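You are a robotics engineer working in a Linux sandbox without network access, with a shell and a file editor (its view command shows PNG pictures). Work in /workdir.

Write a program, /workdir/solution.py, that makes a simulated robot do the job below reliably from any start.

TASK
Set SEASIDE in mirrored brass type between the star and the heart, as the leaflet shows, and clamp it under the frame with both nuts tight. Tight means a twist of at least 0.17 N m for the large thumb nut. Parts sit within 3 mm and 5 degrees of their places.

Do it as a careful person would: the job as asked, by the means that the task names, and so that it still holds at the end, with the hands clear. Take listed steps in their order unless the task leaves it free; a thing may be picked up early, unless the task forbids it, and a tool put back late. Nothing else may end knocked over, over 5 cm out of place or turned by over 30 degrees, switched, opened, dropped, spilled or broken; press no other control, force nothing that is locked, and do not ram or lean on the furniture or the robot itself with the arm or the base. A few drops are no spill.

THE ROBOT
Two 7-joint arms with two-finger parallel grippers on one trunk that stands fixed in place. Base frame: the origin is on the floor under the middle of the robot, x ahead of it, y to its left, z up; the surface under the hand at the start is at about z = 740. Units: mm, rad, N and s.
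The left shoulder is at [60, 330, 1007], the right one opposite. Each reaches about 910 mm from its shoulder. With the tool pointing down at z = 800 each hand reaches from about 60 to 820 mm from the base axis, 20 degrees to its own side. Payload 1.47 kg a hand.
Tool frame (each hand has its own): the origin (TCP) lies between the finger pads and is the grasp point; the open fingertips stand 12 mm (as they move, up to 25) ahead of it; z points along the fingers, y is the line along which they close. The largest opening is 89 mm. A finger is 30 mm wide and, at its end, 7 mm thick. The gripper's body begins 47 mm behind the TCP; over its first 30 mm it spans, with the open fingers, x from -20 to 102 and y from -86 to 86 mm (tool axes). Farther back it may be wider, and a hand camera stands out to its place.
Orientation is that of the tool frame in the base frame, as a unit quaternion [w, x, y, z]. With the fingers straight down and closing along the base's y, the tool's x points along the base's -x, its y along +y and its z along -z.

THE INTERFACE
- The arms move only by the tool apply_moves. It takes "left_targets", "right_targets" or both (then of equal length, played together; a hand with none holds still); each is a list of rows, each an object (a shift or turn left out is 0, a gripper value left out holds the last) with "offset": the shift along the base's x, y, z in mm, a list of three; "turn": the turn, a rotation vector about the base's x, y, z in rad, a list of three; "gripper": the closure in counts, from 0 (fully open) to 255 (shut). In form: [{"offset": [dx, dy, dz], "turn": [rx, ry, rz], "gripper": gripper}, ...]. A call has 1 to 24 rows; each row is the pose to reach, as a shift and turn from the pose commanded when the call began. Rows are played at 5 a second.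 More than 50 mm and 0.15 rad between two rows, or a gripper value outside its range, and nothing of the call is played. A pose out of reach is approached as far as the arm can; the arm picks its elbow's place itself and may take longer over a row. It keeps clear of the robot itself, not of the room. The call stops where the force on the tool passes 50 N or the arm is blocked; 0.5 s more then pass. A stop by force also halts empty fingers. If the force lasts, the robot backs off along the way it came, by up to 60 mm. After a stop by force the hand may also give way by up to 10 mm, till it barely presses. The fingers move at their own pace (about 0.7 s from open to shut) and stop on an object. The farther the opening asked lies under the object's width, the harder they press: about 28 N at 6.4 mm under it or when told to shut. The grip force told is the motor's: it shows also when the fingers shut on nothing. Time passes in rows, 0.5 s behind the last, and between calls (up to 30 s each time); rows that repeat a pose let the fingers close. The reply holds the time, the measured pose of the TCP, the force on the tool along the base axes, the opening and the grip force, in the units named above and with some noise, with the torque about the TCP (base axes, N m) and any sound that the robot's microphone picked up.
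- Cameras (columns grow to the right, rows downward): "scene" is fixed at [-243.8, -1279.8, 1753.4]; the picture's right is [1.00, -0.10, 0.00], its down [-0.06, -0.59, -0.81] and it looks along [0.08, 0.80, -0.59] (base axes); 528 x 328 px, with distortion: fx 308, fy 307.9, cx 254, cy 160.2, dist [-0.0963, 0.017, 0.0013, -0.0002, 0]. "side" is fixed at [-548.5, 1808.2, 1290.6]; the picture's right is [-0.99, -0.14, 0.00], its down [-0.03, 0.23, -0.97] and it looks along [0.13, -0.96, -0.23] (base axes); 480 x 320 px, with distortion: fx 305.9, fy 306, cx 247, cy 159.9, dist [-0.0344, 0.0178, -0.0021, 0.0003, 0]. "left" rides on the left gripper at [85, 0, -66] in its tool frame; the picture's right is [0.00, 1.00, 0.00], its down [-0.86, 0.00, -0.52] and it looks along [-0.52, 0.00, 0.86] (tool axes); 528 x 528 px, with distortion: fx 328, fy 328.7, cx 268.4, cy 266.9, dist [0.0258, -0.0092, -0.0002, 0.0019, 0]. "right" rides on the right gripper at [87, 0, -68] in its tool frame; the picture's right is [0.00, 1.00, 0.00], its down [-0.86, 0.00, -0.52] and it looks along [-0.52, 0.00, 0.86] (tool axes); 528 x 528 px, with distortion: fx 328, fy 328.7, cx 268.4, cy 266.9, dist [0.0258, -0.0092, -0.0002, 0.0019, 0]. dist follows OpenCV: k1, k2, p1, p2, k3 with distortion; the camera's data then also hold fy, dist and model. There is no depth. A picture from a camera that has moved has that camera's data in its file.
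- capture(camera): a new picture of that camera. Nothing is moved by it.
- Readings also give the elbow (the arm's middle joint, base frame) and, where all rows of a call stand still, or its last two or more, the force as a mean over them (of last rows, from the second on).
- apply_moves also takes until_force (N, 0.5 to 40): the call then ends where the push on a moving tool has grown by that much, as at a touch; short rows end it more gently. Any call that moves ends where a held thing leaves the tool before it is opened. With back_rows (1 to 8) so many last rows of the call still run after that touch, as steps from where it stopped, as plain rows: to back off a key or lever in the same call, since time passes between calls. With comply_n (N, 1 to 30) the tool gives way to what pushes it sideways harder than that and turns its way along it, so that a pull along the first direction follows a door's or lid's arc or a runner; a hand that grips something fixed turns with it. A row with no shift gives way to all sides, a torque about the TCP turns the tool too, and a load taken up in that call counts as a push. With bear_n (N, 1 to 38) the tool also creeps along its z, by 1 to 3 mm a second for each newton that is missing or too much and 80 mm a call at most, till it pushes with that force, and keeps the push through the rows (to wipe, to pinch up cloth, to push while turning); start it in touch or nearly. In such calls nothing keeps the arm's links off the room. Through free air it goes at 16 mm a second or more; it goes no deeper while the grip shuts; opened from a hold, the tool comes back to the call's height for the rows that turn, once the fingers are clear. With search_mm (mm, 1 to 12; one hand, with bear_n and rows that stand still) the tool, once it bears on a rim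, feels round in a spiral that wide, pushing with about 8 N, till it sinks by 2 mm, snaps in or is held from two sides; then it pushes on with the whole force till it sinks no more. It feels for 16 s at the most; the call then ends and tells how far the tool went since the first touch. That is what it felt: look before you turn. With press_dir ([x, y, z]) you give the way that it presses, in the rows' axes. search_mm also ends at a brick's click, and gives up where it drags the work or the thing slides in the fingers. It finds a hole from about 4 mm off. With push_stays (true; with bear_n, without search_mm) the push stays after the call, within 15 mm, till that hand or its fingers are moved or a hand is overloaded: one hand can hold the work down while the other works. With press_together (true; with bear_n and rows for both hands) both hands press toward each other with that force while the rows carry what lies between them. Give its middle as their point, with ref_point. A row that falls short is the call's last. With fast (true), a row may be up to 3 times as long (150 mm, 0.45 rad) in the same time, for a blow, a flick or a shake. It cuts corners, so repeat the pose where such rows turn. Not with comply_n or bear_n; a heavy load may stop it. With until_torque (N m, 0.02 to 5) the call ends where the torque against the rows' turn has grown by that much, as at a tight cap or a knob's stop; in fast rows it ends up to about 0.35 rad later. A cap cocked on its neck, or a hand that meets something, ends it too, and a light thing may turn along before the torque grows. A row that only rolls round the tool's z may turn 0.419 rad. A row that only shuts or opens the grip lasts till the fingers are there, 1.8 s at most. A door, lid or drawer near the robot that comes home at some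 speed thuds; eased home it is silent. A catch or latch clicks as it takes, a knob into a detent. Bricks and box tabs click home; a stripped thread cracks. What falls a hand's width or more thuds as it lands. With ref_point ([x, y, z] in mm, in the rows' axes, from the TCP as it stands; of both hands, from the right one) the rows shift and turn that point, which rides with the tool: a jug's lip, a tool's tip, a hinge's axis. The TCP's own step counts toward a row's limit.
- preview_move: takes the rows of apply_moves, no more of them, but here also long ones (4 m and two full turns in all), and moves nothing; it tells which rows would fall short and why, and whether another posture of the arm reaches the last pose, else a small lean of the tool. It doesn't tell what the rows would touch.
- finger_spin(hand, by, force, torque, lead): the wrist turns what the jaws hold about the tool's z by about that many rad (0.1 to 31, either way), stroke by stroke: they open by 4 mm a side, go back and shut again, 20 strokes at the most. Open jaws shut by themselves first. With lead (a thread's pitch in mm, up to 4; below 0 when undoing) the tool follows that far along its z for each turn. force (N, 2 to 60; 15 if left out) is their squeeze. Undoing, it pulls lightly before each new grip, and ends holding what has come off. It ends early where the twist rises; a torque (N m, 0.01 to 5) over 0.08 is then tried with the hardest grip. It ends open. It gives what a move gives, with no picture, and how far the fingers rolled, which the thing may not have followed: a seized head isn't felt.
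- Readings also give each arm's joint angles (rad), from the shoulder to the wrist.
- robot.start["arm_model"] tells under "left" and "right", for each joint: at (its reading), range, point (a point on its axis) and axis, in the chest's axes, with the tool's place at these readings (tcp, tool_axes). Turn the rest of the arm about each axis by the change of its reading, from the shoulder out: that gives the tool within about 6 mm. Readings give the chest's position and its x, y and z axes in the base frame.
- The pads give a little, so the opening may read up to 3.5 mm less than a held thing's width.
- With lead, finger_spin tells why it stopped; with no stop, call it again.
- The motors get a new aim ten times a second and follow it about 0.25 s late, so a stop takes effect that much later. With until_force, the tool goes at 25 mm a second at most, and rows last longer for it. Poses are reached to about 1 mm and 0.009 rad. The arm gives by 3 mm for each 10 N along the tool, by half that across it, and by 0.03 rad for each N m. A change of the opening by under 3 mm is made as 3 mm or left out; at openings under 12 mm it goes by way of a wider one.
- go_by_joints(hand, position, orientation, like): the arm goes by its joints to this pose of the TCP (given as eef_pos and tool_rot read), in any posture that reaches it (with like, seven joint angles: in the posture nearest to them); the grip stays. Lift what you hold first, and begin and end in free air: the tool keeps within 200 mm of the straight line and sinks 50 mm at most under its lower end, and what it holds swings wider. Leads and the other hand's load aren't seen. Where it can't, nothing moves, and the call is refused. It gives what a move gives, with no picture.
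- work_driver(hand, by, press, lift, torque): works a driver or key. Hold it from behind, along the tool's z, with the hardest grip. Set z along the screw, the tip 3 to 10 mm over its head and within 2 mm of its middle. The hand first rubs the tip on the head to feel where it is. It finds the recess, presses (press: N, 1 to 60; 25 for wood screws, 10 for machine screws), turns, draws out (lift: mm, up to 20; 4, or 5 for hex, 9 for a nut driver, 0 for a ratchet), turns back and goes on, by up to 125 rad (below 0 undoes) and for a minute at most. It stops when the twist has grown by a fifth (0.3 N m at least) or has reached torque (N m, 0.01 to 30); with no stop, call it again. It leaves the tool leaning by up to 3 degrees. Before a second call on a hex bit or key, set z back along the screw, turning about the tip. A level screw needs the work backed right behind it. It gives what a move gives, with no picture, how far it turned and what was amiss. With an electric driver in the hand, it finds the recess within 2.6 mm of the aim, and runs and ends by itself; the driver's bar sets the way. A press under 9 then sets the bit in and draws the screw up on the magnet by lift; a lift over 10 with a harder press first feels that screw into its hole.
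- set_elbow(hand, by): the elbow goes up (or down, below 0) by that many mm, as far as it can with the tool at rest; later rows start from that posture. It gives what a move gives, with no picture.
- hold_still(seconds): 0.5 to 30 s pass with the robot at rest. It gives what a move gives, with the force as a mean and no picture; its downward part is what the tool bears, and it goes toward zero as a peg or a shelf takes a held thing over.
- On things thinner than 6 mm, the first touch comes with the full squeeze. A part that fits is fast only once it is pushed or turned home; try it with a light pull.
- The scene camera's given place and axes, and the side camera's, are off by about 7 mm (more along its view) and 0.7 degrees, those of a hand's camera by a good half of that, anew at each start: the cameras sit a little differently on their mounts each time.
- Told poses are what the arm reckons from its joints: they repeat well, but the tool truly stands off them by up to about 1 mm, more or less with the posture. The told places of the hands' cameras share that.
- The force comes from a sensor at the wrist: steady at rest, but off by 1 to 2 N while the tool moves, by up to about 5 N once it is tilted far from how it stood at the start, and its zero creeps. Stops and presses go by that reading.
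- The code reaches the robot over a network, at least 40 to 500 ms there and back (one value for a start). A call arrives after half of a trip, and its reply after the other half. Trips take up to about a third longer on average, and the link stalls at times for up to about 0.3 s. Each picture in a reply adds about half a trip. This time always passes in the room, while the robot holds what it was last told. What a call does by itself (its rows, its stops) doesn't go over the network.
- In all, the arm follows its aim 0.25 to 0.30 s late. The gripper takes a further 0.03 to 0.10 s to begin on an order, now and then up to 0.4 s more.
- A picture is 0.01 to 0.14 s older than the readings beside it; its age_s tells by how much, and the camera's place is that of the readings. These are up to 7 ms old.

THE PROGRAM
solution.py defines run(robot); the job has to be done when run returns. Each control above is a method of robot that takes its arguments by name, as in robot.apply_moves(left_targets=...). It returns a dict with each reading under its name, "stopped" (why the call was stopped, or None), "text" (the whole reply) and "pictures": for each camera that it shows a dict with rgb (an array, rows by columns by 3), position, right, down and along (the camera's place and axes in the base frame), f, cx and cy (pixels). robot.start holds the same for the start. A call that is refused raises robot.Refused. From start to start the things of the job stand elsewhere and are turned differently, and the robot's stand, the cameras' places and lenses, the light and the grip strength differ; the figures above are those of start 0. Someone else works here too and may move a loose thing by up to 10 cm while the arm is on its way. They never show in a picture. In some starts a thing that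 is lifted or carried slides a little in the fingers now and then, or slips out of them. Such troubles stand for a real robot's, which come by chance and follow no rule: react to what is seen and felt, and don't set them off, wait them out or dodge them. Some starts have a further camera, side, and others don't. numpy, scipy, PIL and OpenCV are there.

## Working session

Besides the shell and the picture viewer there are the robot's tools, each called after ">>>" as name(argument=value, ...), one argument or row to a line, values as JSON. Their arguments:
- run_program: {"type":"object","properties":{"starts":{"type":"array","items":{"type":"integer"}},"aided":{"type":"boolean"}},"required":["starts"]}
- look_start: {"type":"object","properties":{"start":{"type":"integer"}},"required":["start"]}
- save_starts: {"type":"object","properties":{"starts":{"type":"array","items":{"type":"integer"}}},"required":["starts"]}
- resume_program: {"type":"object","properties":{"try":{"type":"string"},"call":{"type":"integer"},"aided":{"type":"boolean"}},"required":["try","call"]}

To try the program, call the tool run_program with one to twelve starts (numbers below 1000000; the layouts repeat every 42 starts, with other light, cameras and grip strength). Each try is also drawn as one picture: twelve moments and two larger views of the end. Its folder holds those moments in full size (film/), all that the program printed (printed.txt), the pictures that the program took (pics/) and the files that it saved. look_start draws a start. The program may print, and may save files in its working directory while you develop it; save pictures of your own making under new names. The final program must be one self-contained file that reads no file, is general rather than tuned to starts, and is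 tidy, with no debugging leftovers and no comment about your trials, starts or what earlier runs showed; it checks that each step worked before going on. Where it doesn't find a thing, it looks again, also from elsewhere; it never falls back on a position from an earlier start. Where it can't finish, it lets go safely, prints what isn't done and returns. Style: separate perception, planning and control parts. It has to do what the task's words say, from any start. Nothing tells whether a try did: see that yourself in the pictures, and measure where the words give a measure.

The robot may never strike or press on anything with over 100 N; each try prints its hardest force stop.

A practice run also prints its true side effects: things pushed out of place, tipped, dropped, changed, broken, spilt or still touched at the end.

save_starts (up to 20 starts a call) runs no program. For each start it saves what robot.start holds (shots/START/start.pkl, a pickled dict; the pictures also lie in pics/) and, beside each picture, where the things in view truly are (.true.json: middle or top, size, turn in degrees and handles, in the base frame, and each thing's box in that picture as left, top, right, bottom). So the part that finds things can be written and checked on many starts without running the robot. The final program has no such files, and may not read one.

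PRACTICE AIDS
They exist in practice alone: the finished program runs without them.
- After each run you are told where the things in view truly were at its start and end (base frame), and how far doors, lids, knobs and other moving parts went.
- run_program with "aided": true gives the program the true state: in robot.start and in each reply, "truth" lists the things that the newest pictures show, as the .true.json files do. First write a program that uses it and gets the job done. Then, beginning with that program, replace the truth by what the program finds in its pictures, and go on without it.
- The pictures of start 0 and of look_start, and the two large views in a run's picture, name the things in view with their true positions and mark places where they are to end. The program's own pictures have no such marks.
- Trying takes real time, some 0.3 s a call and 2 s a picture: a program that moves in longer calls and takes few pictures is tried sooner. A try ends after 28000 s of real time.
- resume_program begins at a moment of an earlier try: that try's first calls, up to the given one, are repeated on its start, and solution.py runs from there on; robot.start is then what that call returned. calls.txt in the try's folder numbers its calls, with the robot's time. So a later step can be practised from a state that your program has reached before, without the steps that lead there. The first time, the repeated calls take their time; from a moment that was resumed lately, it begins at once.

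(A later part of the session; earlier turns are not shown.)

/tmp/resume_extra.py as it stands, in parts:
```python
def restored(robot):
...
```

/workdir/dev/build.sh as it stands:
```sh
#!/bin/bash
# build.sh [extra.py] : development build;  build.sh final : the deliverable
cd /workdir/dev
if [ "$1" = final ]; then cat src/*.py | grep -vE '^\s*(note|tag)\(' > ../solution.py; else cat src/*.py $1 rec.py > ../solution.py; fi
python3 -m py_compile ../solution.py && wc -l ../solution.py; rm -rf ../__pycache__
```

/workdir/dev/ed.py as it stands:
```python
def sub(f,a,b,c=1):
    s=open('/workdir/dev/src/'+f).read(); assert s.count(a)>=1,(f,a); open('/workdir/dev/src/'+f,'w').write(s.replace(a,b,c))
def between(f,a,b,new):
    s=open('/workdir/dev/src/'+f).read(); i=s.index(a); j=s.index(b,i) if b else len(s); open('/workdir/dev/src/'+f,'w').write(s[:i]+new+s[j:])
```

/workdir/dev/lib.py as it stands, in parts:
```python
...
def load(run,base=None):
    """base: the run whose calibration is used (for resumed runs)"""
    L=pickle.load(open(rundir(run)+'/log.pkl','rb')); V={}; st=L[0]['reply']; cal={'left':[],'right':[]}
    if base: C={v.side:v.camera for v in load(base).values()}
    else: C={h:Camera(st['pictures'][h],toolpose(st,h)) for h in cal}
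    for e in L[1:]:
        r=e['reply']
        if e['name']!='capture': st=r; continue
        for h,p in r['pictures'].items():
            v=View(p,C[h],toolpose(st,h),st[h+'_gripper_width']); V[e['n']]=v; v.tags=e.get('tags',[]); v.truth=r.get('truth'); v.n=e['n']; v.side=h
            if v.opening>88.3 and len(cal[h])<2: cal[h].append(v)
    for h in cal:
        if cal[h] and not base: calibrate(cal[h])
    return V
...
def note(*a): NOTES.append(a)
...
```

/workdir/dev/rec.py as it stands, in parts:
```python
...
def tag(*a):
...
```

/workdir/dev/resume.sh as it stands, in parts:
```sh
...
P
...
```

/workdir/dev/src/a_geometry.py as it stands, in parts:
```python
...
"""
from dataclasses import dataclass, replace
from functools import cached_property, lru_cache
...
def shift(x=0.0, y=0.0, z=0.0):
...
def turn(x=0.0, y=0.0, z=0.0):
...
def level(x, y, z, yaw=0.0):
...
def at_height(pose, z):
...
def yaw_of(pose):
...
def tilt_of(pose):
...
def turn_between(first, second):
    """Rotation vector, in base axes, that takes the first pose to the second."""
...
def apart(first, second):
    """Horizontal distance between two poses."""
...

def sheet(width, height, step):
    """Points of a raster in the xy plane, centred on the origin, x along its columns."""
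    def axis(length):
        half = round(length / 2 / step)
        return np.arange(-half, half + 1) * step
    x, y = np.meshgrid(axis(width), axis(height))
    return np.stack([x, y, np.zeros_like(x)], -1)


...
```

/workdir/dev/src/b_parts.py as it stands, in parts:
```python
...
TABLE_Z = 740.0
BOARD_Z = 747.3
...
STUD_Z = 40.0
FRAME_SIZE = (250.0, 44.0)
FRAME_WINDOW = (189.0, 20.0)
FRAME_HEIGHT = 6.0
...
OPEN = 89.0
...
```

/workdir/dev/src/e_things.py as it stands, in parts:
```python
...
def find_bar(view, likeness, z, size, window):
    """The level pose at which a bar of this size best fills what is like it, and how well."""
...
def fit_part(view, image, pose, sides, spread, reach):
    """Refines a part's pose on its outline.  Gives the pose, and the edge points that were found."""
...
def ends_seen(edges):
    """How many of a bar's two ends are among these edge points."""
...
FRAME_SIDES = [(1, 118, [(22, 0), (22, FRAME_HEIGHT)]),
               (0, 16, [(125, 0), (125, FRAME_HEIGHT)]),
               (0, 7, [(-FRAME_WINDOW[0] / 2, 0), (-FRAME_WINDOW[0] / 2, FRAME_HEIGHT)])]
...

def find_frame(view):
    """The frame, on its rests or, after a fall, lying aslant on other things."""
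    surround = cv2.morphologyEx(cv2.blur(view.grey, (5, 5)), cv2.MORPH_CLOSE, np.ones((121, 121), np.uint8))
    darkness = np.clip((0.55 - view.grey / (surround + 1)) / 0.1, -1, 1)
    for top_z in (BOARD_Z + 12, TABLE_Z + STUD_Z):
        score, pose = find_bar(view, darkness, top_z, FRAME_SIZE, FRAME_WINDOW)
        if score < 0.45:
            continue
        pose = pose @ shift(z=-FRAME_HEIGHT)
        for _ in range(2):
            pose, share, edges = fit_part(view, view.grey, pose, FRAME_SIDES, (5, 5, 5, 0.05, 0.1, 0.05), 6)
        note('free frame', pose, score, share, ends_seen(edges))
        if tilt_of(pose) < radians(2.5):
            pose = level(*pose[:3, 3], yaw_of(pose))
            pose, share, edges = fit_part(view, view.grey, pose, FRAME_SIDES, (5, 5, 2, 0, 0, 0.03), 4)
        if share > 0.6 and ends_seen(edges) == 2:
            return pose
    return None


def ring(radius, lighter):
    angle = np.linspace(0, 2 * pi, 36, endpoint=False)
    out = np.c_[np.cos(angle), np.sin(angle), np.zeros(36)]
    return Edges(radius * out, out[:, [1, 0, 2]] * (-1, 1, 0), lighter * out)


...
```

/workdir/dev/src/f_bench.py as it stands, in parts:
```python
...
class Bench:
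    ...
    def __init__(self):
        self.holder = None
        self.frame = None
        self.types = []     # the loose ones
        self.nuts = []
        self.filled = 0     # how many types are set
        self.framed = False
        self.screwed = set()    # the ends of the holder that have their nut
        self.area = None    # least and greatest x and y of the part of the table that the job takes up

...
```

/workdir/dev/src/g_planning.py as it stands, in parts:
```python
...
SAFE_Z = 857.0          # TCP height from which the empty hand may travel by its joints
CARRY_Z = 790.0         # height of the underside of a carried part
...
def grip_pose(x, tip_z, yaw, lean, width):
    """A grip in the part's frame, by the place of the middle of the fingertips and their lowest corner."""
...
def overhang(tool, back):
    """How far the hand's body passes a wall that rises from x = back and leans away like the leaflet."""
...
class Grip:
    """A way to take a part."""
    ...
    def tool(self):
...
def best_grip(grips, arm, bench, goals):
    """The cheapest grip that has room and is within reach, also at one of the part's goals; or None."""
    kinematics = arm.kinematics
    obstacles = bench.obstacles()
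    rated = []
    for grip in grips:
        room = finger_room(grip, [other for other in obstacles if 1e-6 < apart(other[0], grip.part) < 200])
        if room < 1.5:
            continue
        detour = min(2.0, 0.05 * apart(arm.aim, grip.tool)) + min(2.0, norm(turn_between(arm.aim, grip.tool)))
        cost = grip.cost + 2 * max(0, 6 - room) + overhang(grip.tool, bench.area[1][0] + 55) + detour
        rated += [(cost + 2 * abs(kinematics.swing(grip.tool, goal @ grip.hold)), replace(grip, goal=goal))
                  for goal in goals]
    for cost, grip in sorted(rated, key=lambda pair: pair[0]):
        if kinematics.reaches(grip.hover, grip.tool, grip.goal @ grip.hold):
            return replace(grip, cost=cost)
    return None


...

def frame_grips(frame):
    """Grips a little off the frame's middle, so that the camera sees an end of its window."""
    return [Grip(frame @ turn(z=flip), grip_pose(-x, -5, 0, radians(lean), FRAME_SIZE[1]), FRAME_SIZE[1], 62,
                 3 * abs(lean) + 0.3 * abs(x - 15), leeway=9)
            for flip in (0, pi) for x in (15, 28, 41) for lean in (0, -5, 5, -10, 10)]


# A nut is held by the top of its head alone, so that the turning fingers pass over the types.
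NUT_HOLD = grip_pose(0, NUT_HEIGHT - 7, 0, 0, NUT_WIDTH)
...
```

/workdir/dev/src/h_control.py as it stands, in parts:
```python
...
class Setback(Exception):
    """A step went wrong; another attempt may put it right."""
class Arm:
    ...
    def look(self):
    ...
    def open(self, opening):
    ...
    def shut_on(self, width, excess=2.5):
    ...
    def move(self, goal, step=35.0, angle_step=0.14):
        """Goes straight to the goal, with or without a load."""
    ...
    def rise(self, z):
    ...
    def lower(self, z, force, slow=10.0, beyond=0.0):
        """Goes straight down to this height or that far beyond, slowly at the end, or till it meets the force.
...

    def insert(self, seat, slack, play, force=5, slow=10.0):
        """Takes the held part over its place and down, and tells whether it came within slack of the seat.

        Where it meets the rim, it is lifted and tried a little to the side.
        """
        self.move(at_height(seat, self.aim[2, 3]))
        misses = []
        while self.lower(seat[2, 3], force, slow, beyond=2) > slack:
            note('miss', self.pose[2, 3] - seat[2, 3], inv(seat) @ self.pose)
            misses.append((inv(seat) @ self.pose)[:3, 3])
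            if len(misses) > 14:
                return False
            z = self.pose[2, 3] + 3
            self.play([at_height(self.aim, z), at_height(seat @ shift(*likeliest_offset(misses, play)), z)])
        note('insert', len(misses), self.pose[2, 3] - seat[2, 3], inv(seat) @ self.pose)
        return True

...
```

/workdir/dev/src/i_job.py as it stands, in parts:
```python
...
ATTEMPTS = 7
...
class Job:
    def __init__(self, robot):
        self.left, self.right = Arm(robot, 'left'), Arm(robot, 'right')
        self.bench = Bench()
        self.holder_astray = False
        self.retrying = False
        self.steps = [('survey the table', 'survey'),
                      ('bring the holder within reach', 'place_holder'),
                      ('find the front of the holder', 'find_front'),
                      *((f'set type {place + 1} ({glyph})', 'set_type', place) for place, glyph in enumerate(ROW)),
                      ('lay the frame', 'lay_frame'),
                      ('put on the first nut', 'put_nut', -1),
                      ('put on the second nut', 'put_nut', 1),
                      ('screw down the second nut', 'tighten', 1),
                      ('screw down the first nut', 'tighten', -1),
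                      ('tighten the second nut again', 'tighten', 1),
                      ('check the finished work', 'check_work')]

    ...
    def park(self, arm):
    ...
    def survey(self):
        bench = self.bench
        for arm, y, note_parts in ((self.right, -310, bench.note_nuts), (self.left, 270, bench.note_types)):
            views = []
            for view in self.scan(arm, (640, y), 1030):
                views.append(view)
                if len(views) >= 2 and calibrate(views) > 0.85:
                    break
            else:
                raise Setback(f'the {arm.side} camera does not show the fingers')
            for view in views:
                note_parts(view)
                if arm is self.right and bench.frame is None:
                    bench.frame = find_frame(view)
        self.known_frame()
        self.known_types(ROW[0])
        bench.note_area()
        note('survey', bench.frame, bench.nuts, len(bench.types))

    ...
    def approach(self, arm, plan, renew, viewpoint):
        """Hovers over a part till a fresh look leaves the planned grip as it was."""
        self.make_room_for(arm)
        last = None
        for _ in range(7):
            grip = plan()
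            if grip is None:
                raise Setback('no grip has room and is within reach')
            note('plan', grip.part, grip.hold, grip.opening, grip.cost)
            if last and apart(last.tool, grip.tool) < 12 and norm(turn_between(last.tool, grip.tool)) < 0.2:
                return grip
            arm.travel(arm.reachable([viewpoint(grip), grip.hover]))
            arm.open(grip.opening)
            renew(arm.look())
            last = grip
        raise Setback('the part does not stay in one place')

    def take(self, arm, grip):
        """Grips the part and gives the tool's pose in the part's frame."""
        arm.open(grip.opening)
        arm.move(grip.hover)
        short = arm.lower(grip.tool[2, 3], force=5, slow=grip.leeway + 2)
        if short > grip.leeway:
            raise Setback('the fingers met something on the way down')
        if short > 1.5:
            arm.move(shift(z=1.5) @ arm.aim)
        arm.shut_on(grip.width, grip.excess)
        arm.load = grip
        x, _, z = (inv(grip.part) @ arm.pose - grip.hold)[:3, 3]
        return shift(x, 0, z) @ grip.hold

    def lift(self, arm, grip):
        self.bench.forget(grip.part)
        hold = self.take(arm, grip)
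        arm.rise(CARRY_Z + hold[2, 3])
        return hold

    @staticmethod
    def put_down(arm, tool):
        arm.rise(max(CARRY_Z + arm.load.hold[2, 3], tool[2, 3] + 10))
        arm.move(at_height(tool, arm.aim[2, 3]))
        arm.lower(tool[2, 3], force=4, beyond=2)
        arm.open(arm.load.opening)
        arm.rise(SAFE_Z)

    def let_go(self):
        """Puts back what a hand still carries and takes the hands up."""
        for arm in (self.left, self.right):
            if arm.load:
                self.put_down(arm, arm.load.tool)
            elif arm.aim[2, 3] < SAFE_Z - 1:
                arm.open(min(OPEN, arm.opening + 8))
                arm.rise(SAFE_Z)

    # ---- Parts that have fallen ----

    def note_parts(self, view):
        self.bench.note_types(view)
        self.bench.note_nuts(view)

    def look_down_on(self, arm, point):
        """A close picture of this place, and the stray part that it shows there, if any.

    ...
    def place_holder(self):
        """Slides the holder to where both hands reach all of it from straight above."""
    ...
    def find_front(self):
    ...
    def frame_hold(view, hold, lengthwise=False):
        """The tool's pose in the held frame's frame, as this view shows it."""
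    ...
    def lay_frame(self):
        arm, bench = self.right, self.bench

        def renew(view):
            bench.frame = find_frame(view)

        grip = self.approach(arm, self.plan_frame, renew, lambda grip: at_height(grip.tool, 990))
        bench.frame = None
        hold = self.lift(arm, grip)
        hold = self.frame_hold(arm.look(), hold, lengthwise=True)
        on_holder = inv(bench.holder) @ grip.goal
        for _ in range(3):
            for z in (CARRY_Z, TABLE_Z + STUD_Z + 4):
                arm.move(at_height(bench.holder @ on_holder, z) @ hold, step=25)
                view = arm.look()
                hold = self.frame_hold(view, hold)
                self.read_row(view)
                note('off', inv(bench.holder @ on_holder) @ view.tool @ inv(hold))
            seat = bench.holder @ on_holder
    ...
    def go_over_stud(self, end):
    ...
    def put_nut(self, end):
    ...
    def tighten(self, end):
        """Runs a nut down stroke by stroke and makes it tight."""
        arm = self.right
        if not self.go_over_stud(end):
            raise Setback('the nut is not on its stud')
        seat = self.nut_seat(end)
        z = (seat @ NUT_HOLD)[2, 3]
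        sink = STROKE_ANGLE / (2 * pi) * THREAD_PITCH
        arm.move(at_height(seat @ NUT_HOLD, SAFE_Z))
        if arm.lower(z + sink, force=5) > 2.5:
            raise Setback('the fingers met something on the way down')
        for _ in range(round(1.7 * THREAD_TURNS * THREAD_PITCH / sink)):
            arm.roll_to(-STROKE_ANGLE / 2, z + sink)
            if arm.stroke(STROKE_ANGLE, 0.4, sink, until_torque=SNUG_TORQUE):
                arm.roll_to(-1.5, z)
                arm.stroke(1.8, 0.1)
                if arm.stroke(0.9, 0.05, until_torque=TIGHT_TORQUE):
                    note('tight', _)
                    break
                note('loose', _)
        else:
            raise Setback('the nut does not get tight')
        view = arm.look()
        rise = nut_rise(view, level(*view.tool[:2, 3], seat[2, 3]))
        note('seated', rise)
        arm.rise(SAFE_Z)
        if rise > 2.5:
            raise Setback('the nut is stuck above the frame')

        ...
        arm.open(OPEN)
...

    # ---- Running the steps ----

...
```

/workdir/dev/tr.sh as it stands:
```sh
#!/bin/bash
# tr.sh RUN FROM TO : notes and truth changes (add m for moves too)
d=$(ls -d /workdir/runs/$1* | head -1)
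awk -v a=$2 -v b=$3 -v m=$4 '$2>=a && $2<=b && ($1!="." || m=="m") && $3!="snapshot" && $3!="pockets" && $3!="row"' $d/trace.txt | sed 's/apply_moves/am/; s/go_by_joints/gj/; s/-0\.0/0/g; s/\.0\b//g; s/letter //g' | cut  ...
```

```bash
cd /workdir/dev; python3 - <<'E'
from ed import *
between('e_things.py','def find_frame(view):','def ring(','''def find_frame(view):
    """The frame.  It is taken to lie level unless a slant, as after a fall, fits clearly better."""
    surround = cv2.morphologyEx(cv2.blur(view.grey, (5, 5)), cv2.MORPH_CLOSE, np.ones((121, 121), np.uint8))
    darkness = np.clip((0.55 - view.grey / (surround + 1)) / 0.1, -1, 1)
    image = np.log(view.grey + 5)
    for top_z in (BOARD_Z + 12, TABLE_Z + STUD_Z):
        score, pose = find_bar(view, darkness, top_z, FRAME_SIZE, FRAME_WINDOW)
        if score < 0.5:
            continue
        slanted = flat = fit_part(view, image, pose @ shift(z=-FRAME_HEIGHT), FRAME_SIDES, (5, 5, 2, 0, 0, 0.03), 6)
        for _ in range(2):
            slanted = fit_part(view, image, slanted[0], FRAME_SIDES, (5, 5, 5, 0.05, 0.1, 0.05), 4)
        pose, share, edges = slanted if slanted[1] > max(0.9, flat[1] + 0.12) else flat
        note('frame', pose, score, flat[1], slanted[1], ends_seen(edges))
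        if share > 0.5 and ends_seen(edges) == 2:
            return pose
    return None


''')
sub('i_job.py','''            bench.frame = find_frame(view)

        grip = self.approach(arm, self.plan_frame''','''            seen = find_frame(view)
            if seen is None or tilt_of(bench.frame) < radians(3) or apart(seen, bench.frame) > 20:
                bench.frame = seen

        grip = self.approach(arm, self.plan_frame''')
sub('i_job.py','''        hold = self.frame_hold(arm.look(), hold, lengthwise=True)
''','''        if tilt_of(grip.part):
            arm.move(level(*grip.part[:2, 3], CARRY_Z + 5, yaw_of(grip.part)) @ hold, angle_step=0.05)
        hold = self.frame_hold(arm.look(), hold, lengthwise=True)
''')
between('g_planning.py','def frame_grips(frame):','# A nut is held','''def frame_grips(frame):
    """Grips a little off the frame's middle, so that the camera sees an end of its window."""
    return [Grip(frame @ turn(z=flip), grip_pose(-x, tip_z, 0, radians(lean), FRAME_SIZE[1]), FRAME_SIZE[1], 62,
                 3 * abs(lean) + 0.3 * abs(x - 15) + 5 * (tip_z + 5), leeway=4 - tip_z)
            for flip in (0, pi) for x in (15, 28, 41) for tip_z in (-5, 1) for lean in (0, -5, 5, -10, 10)]


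''')
sub('g_planning.py','''        cost = grip.cost + 2 * max(0, 6 - room) + overhang(grip.tool, bench.area[1][0] + 55) + detour
''','''        failures = sum(are_near(grip.tool, tool, 6, 0.1) for tool in bench.failed_grips)
        cost = grip.cost + 2 * max(0, 6 - room) + overhang(grip.tool, bench.area[1][0] + 55) + detour + 20 * failures
''')
sub('a_geometry.py','''def sheet(width''','''def are_near(first, second, distance, angle):
    return apart(first, second) < distance and norm(turn_between(first, second)) < angle


def sheet(width''')
sub('i_job.py','if last and apart(last.tool, grip.tool) < 12 and norm(turn_between(last.tool, grip.tool)) < 0.2:','if last and are_near(last.tool, grip.tool, 12, 0.2):')
sub('f_bench.py','''        self.area = None ''','''        self.failed_grips = []
        self.area = None ''')
between('i_job.py','    def take(self, arm, grip):','    def lift(','''    def take(self, arm, grip):
        """Grips the part and gives the tool's pose in the part's frame."""
        try:
            return arm.take(grip)
        except Setback:
            self.bench.failed_grips.append(grip.tool)
            raise

''')
sub('h_control.py','''    def insert(self, seat''','''    def take(self, grip):
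        """Comes down on a part and grips it.  Gives the tool's pose in the part's frame."""
        self.open(grip.opening)
        self.move(grip.hover)
        short = self.lower(grip.tool[2, 3], force=5, slow=grip.leeway + 2)
        if short > grip.leeway:
            raise Setback('the fingers met something on the way down')
        if short > 1.5:
            self.move(shift(z=1.5) @ self.aim)
        self.shut_on(grip.width, grip.excess)
        self.load = grip
        x, _, z = (inv(grip.part) @ self.pose - grip.hold)[:3, 3]
        return shift(x, 0, z) @ grip.hold

    def put_down(self, tool):
        """Carries the load till the tool is at this pose, lets go and rises."""
        self.rise(max(CARRY_Z + self.load.hold[2, 3], tool[2, 3] + 10))
        self.move(at_height(tool, self.aim[2, 3]))
        self.lower(tool[2, 3], force=4, beyond=2)
        self.open(self.load.opening)
        self.rise(SAFE_Z)

    def let_go(self):
        """Puts back what the hand still carries, and takes the hand up."""
        if self.load:
            self.put_down(self.load.tool)
        elif self.aim[2, 3] < SAFE_Z - 1:
            self.open(min(OPEN, self.opening + 8))
            self.rise(SAFE_Z)

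    def insert(self, seat''')
between('i_job.py','    @staticmethod\n    def put_down(arm','    # ---- Parts that have fallen','''    def let_go(self):
        self.left.let_go()
        self.right.let_go()

''')
s=open('src/i_job.py').read().replace('self.put_down(arm, ','arm.put_down('); open('src/i_job.py','w').write(s)
sub('i_job.py','''        if not self.go_over_stud(end):
            raise Setback('the nut is not on its stud')
''','''        if not self.go_over_stud(end):
            self.put_nut(end)
''')
sub('i_job.py','''                      ('check the finished work', 'check_work')]''','''                      ('check the finished work', 'check_work'),
                      ('take the hands away', 'withdraw')]''')
between('i_job.py','    # ---- Running the steps ----',None,'''    def withdraw(self):
        self.park(self.left)
        self.park(self.right)

    # ---- Running the steps ----

    def attempt(self, step, *arguments):
        for count in range(1, ATTEMPTS + 1):
            tag('snapshot', self)
            self.retrying = count > 1
            try:
                self.let_go()
                if self.holder_astray:
                    self.place_holder()
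                    self.find_front()
                    self.holder_astray = False
                return getattr(self, step)(*arguments)
            except Setback as setback:
                note('SETBACK', step, arguments, setback)
                if count == ATTEMPTS:
                    raise

    def work(self):
        while self.steps:
            self.attempt(*self.steps[0][1:])
            self.steps.pop(0)
        note('finished')

    def give_up(self):
        self.holder_astray = False
        with suppress(Setback):
            self.attempt('withdraw')


def run(robot):
    job = Job(robot)
    try:
        job.work()
        print('SEASIDE is set and clamped.')
    except Setback as setback:
        job.give_up()
        print(f'Stopped, because {setback}.')
        print('Not done:', '; '.join(step[0] for step in job.steps))
''')
sub('a_geometry.py','from dataclasses','from contextlib import suppress\nfrom dataclasses')
E
cat > /tmp/retry.py <<'E'
def dev_run(robot):
    job=restored(robot); vars(job.bench).setdefault('failed_grips',[])
    first=getattr(Job,job.steps[0][1]); done=[0]
    def once(self,*a):
        if not done[0]: done[0]=1; raise Setback('resumed')
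        return first(self,*a)
    setattr(Job,job.steps[0][1],once)
    job.work()
E
grep snapshot /workdir/runs/029_start28/trace.txt | sed -n 13,20p;  grep snapshot /workdir/runs/029_start22/trace.txt | sed -n 13,18p; grep snapshot /workdir/runs/029_start14/trace.txt | sed -n 13,18p; ./resume.sh 029_start28 214 /tmp/retry.py
```

```text
# 199 snapshot lay_frame
# 214 snapshot lay_frame
# 232 snapshot lay_frame
# 250 snapshot lay_frame
# 277 snapshot put_nut -1
# 290 snapshot put_nut -1
# 315 snapshot put_nut -1
# 340 snapshot put_nut -1
# 195 snapshot lay_frame
# 220 snapshot lay_frame
# 248 snapshot put_nut -1
# 261 snapshot put_nut -1
# 297 snapshot put_nut 1
# 338 snapshot put_nut 1
# 195 snapshot lay_frame
# 211 snapshot lay_frame
# 239 snapshot put_nut -1
# 252 snapshot put_nut -1
# 328 snapshot put_nut 1
# 362 snapshot put_nut 1
/workdir/runs/029_start28
1981 ../solution.py
```

>>> resume_program(
  try="029_start28",
  call=214,
  aided=true,
)

```text
start 28: the program ran to its end; ended at 806 s after 256 calls; force stops 0; side effects: none; picture: runs/030_start28/film.png
truly, at the start (base frame, mm): type holder middle [663.0, -20.0, 760.0], turned 163.0 degrees; star type middle [662.0, 118.0, 760.0], turned -90.0 degrees; letter s type middle [734.0, 178.0, 760.0], turned 90.0 degrees; letter e type middle [590.0, 298.0, 760.0], turned -82.0 degrees; letter a type middle [581.0, 120.0, 760.0], turned 107.0 degrees; letter s type middle [662.0, 238.0, 760.0], turned 0.0 degrees; letter i type middle [590.0, 238.0, 760.0], turned -96.0 degrees; letter d type middle [734.0, 238.0, 760.0], turned 90.0 degrees; letter e type middle [662.0, 178.0, 760.0], turned 180.0 degrees; heart type middle [590.0, 178.0, 760.0], turned -85.0 degrees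; clamp frame middle [706.0, -366.0, 759.0], turned -84.0 degrees; large thumb nut middle [599.0, -307.0, 758.0], turned -84.0 degrees; large thumb nut middle [603.0, -363.0, 758.0], turned -61.0 degrees; letter t type middle [662.0, 298.0, 760.0], turned 85.0 degrees; type board middle [660.0, 220.0, 744.0], turned -90.0 degrees; letter r type middle [734.0, 298.0, 760.0], turned -90.0 degrees
truly, at the end (base frame, mm): type holder middle [401.0, -5.0, 760.0], turned 90.0 degrees; star type middle [402.0, 79.0, 766.0], turned 90.0 degrees; letter s type middle [401.0, -5.0, 766.0], turned 89.0 degrees; letter e type middle [401.0, 37.0, 766.0], turned 90.0 degrees; letter a type middle [402.0, 16.0, 766.0], turned 89.0 degrees; letter s type middle [402.0, 58.0, 766.0], turned 90.0 degrees; letter i type middle [401.0, -26.0, 766.0], turned -90.0 degrees; letter d type middle [401.0, -47.0, 766.0], turned 89.0 degrees; letter e type middle [401.0, -68.0, 766.0], turned 90.0 degrees; heart type middle [401.0, -89.0, 766.0], turned 89.0 degrees; clamp frame middle [401.0, -5.0, 763.0], turned -90.0 degrees; large thumb nut middle [400.0, -117.0, 777.0], turned -106.0 degrees; large thumb nut middle [402.0, 107.0, 777.0], turned 16.0 degrees; type board middle [660.0, 220.0, 744.0], turned -90.0 degrees; letter f type middle [734.0, 118.0, 760.0], turned -90.0 degrees; letter t type middle [662.0, 298.0, 760.0], turned 85.0 degrees
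```

```bash
cd /workdir/dev; ./sm.sh 030; ./tr.sh 030 0 900 | grep -E "DROP|SETBACK|^T|resting|chosen|strays \[\[|frame <" | sed 's/large thumb //g; s/clamp //g' | cut -c1-150 | head -40; ./resume.sh 029_start22 297 /tmp/retry.py
```

```text
030_start28 grip  | 1 0 3 | T7 T7 T0 | seated 0.75 0.75 -0.25 DONE
     # 214 SETBACK lay_frame [] resumed
     # 251 SETBACK put_nut [-1] a part slipped out of the right hand
# 214 SETBACK lay_frame [] resumed
T 218 star type(403, 79, 766) y89 t0; s type(402, -5, 766) y89 t0; e type(402, 37, 766) y90 t0; a type(402, 16, 766) y89 t0; s type(402, 58, 766) y90 
# 218 frame <593.7 -237.6 758.8|0.8 9.8 97.4> 0.73 0.78 0.99 2
T 222 board(651, -372, 748) y-84 t0; title stamp leaflet(923, -94, 873) y-91 t0
# 222 frame <595.5 -258.2 751.9|0 0 97.2> 0.79 0.61 0.77 1
# 222 frame <594.4 -234.8 777.1|0 0 97.2> 0.76 0.62 0.63 2
T 230 frame(594, -239, 799) y-83 t1; f type(734, 118, 760) y-90 t0
# 230 held frame <-0.6 0 1|0 1 0.1> 0.98 1
T 233 frame(402, -6, 793) y-91 t1; type board(660, 220, 744) y-90 t0
# 233 held frame <0 0 0|0 0 0> 0.95 0
T 236 frame(402, -5, 787) y-91 t1
# 236 held frame <0 0 0|0 0 0> 0.95 0
T 241 frame(402, -5, 763) y-90 t0
T 246 eyelet tin(565, -625, 755) y-84 t0; red tape gun(449, -728, 769) y0 t0
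# 251 SETBACK put_nut [-1] a part slipped out of the right hand
T 258 nut(621, -359, 759) y-65 t65
# 262 strays [[627.31 -357.43 755.00]]
# 266 strays [[623.33 -357.38 755.00]]
# 266 chosen <623.3 -357.4 747.3|0 0 120> <0 0 27.5|180 0 180> 50 4.00
T 283 nut(350, -196, 753) y-60 t90
# 283 strays [[351.17 -194.09 755.00]]
# 286 resting 90.00 <349.5 -195.6 740|0 0 29.1> [822 822 810 618 622 696 4 0 910 1075 1075 1063]
# 286 chosen <349.5 -195.6 740|0 0 29.1> <12.5 0 26.3|180 0 0> 41.00 6.75
T 303 nut(352, -198, 750) y41 t0
T 319 nut(401, -171, 808) y-83 t0
T 326 s type(401, -5, 766) y89 t0; s type(402, 59, 766) y90 t0; frame(402, -5, 763) y-91 t0; nut(400, -116, 783) y-83 t0
T 343 nut(403, 26, 808) y41 t0
T 350 type holder(401, -4, 760) y89 t0; star type(402, 79, 766) y89 t0; nut(403, 108, 783) y38 t0
T 397 type holder(401, -5, 760) y89 t0; e type(401, -68, 766) y90 t0; nut(400, -117, 783) y-83 t0; nut(402, 107, 777) y17 t0
T 445 nut(400, -117, 777) y-106 t0; nut(403, 107, 777) y17 t0
T 465 type holder(401, -5, 760) y90 t0; star type(402, 79, 766) y90 t0; e type(401, 37, 766) y90 t0; frame(401, -5, 763) y-90 t0; nut(402, 107, 777) y
/workdir/runs/029_start22
1981 ../solution.py
```

>>> resume_program(
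  try="029_start22",
  call=297,
  aided=true,
)

```text
start 22: the program ran to its end; ended at 853 s after 239 calls; force stops 0; side effects: none; picture: runs/031_start22/film.png
truly, at the start (base frame, mm): type holder middle [606.0, 76.0, 760.0], turned -128.0 degrees; star type middle [612.0, 268.0, 760.0], turned -90.0 degrees; letter s type middle [684.0, 328.0, 760.0], turned 90.0 degrees; letter e type middle [540.0, 448.0, 760.0], turned -82.0 degrees; letter a type middle [540.0, 268.0, 760.0], turned -90.0 degrees; letter s type middle [612.0, 388.0, 760.0], turned 0.0 degrees; letter i type middle [540.0, 388.0, 760.0], turned -96.0 degrees; letter d type middle [684.0, 388.0, 760.0], turned 90.0 degrees; letter e type middle [626.0, 331.0, 760.0], turned -89.0 degrees; heart type middle [540.0, 328.0, 760.0], turned -85.0 degrees; clamp frame middle [646.0, -239.0, 759.0], turned -101.0 degrees; large thumb nut middle [561.0, -151.0, 758.0], turned -101.0 degrees; large thumb nut middle [546.0, -230.0, 758.0], turned -101.0 degrees; letter t type middle [612.0, 448.0, 760.0], turned 85.0 degrees; type board middle [610.0, 370.0, 744.0], turned -90.0 degrees; letter r type middle [684.0, 448.0, 760.0], turned -90.0 degrees
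truly, at the end (base frame, mm): type holder middle [401.0, 6.0, 760.0], turned -89.0 degrees; star type middle [402.0, -79.0, 766.0], turned -89.0 degrees; letter s type middle [401.0, 6.0, 766.0], turned 91.0 degrees; letter e type middle [402.0, -36.0, 766.0], turned -89.0 degrees; letter a type middle [402.0, -15.0, 766.0], turned -89.0 degrees; letter s type middle [402.0, -58.0, 766.0], turned -90.0 degrees; letter i type middle [401.0, 27.0, 766.0], turned -90.0 degrees; letter d type middle [401.0, 48.0, 766.0], turned -89.0 degrees; letter e type middle [401.0, 68.0, 766.0], turned -89.0 degrees; heart type middle [401.0, 89.0, 766.0], turned -89.0 degrees; clamp frame middle [402.0, 5.0, 763.0], turned -89.0 degrees; large thumb nut middle [400.0, 118.0, 777.0], turned -121.0 degrees; large thumb nut middle [402.0, -106.0, 777.0], turned 169.0 degrees; letter t type middle [612.0, 448.0, 760.0], turned 85.0 degrees; clamp board middle [592.0, -228.0, 748.0], turned -101.0 degrees; type board middle [610.0, 370.0, 744.0], turned -90.0 degrees
truly, parts that move: brown carton left wall turns from 90 (shut) to 0 (open) degrees: 2 at the start, 2 to 2 on the way, 2 at the end
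```

```bash
cd /workdir/dev; ./sm.sh 031; ./tr.sh 031 0 900 | grep -E "DROP|SETBACK|^T|resting|chosen|strays \[\[|frame <" | sed 's/large thumb //g; s/clamp //g' | cut -c1-150 | head -40
```

```text
031_start22 grip  | 0 | T7 T7 T0 | seated 1.00 0.50 0.25 DONE
     # 297 SETBACK put_nut [1] resumed
# 297 SETBACK put_nut [1] resumed
T 301 star type(402, -79, 766) y-89 t0; s type(401, 6, 766) y91 t0; e type(402, -36, 766) y-89 t0; a type(402, -15, 766) y-89 t0; s type(402, -57, 766
T 305 nut(400, 118, 783) y-101 t0; r type(684, 448, 760) y-90 t0
T 317 f type(684, 268, 760) y-90 t0
T 326 title stamp leaflet(881, 46, 873) y-90 t0
# 335 strays [[488.85 -223.04 755.00]]
# 339 strays [[487.71 -222.59 755.00]]
# 339 chosen <487.7 -222.6 747.3|0 0 120> <0 0 27.5|180 0 180> 50 4.00
T 356 nut(349, -195, 750) y-75 t180
# 356 strays [[349.59 -195.13 755.00]]
# 359 resting 180.00 <351.3 -195.2 740|0 0 155.7> [1098 1098 1102 936 1235 942 1146 1164 1141 4 4 0]
# 359 chosen <351.3 -195.2 740|0 0 155.7> <7 0 26.3|180 0 0> 41.00 2.77
T 376 nut(355, -201, 752) y-164 t65
# 376 strays [[355.19 -198.69 755.00]]
# 379 resting 65.00 <356.3 -199.8 740|0 0 113.2> [740 740 732 0 4 1038 1202 1226 1088 996 996 1014]
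# 379 chosen <356.3 -199.8 740|0 0 113.2> <12.5 0 26.3|180 0 0> 41.00 2.86
T 396 nut(350, -195, 750) y-168 t0
T 400 red tape gun(399, -578, 769) y0 t0
T 409 nut(400, -155, 808) y-169 t0
T 416 star type(403, -79, 766) y-89 t0; s type(402, -57, 766) y-89 t0; nut(403, -106, 783) y-169 t0
T 463 nut(403, -106, 777) y172 t0
T 511 s type(402, -58, 766) y-90 t0; e type(401, 68, 766) y-89 t0; heart type(400, 89, 766) y-89 t0; frame(402, 5, 763) y-89 t0; nut(400, 118, 777) y-
T 531 heart type(401, 89, 766) y-89 t0; nut(402, -106, 777) y169 t0
```

```bash
cd /workdir/dev; python3 - <<'E'
from ed import *
sub('i_job.py','apart(seen, bench.frame) > 20','apart(seen, bench.frame) > 35')
E
./build.sh; cp -r src /tmp/src_032; cat > end.py <<'E'
# end.py RUNPREFIX : checks the last true places in the aided logs
import sys,glob,pickle,numpy as np
for d in sorted(glob.glob('/workdir/runs/'+sys.argv[1]+'*')):
    L=pickle.load(open(d+'/log.pkl','rb')); T=[e['reply']['truth'] for e in L if e['name']=='capture' and 'truth' in e['reply']][-1]
    H=[t for t in T if t['name']=='type holder']
    if not H: print(d,'no holder'); continue
    H=H[0]; a=np.radians(H['yaw']); u=np.array([np.cos(a),np.sin(a)]); w=np.array([-u[1],u[0]]); row=[]
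    for t in T:
        r=np.array(t['centre'][:2])-H['centre'][:2]
        if t is not H and abs(r@w)<20 and abs(r@u)<130:
            n=t['name'].replace('letter ','').replace(' type','').replace('large thumb ','').replace('clamp ','')
            row.append((r@u,n,t['centre'][2],(t['yaw']-H['yaw']+180)%360-180,t.get('tilt')))
    row.sort()
    bad=[x for x in row if x[2]!={'nut':777,'frame':763}.get(x[1],766) or x[4] or (x[1]!='nut' and min(abs(x[3]),abs(abs(x[3])-180) if x[1] in('s','i','frame') else 99)>2)]
    print(d.split('/')[-1],' '.join(x[1] for x in row if x[1]!='frame'),'frame' if any(x[1]=='frame' for x in row) else 'NOFRAME',bad or 'ok')
E
```

```text
1966 ../solution.py
```

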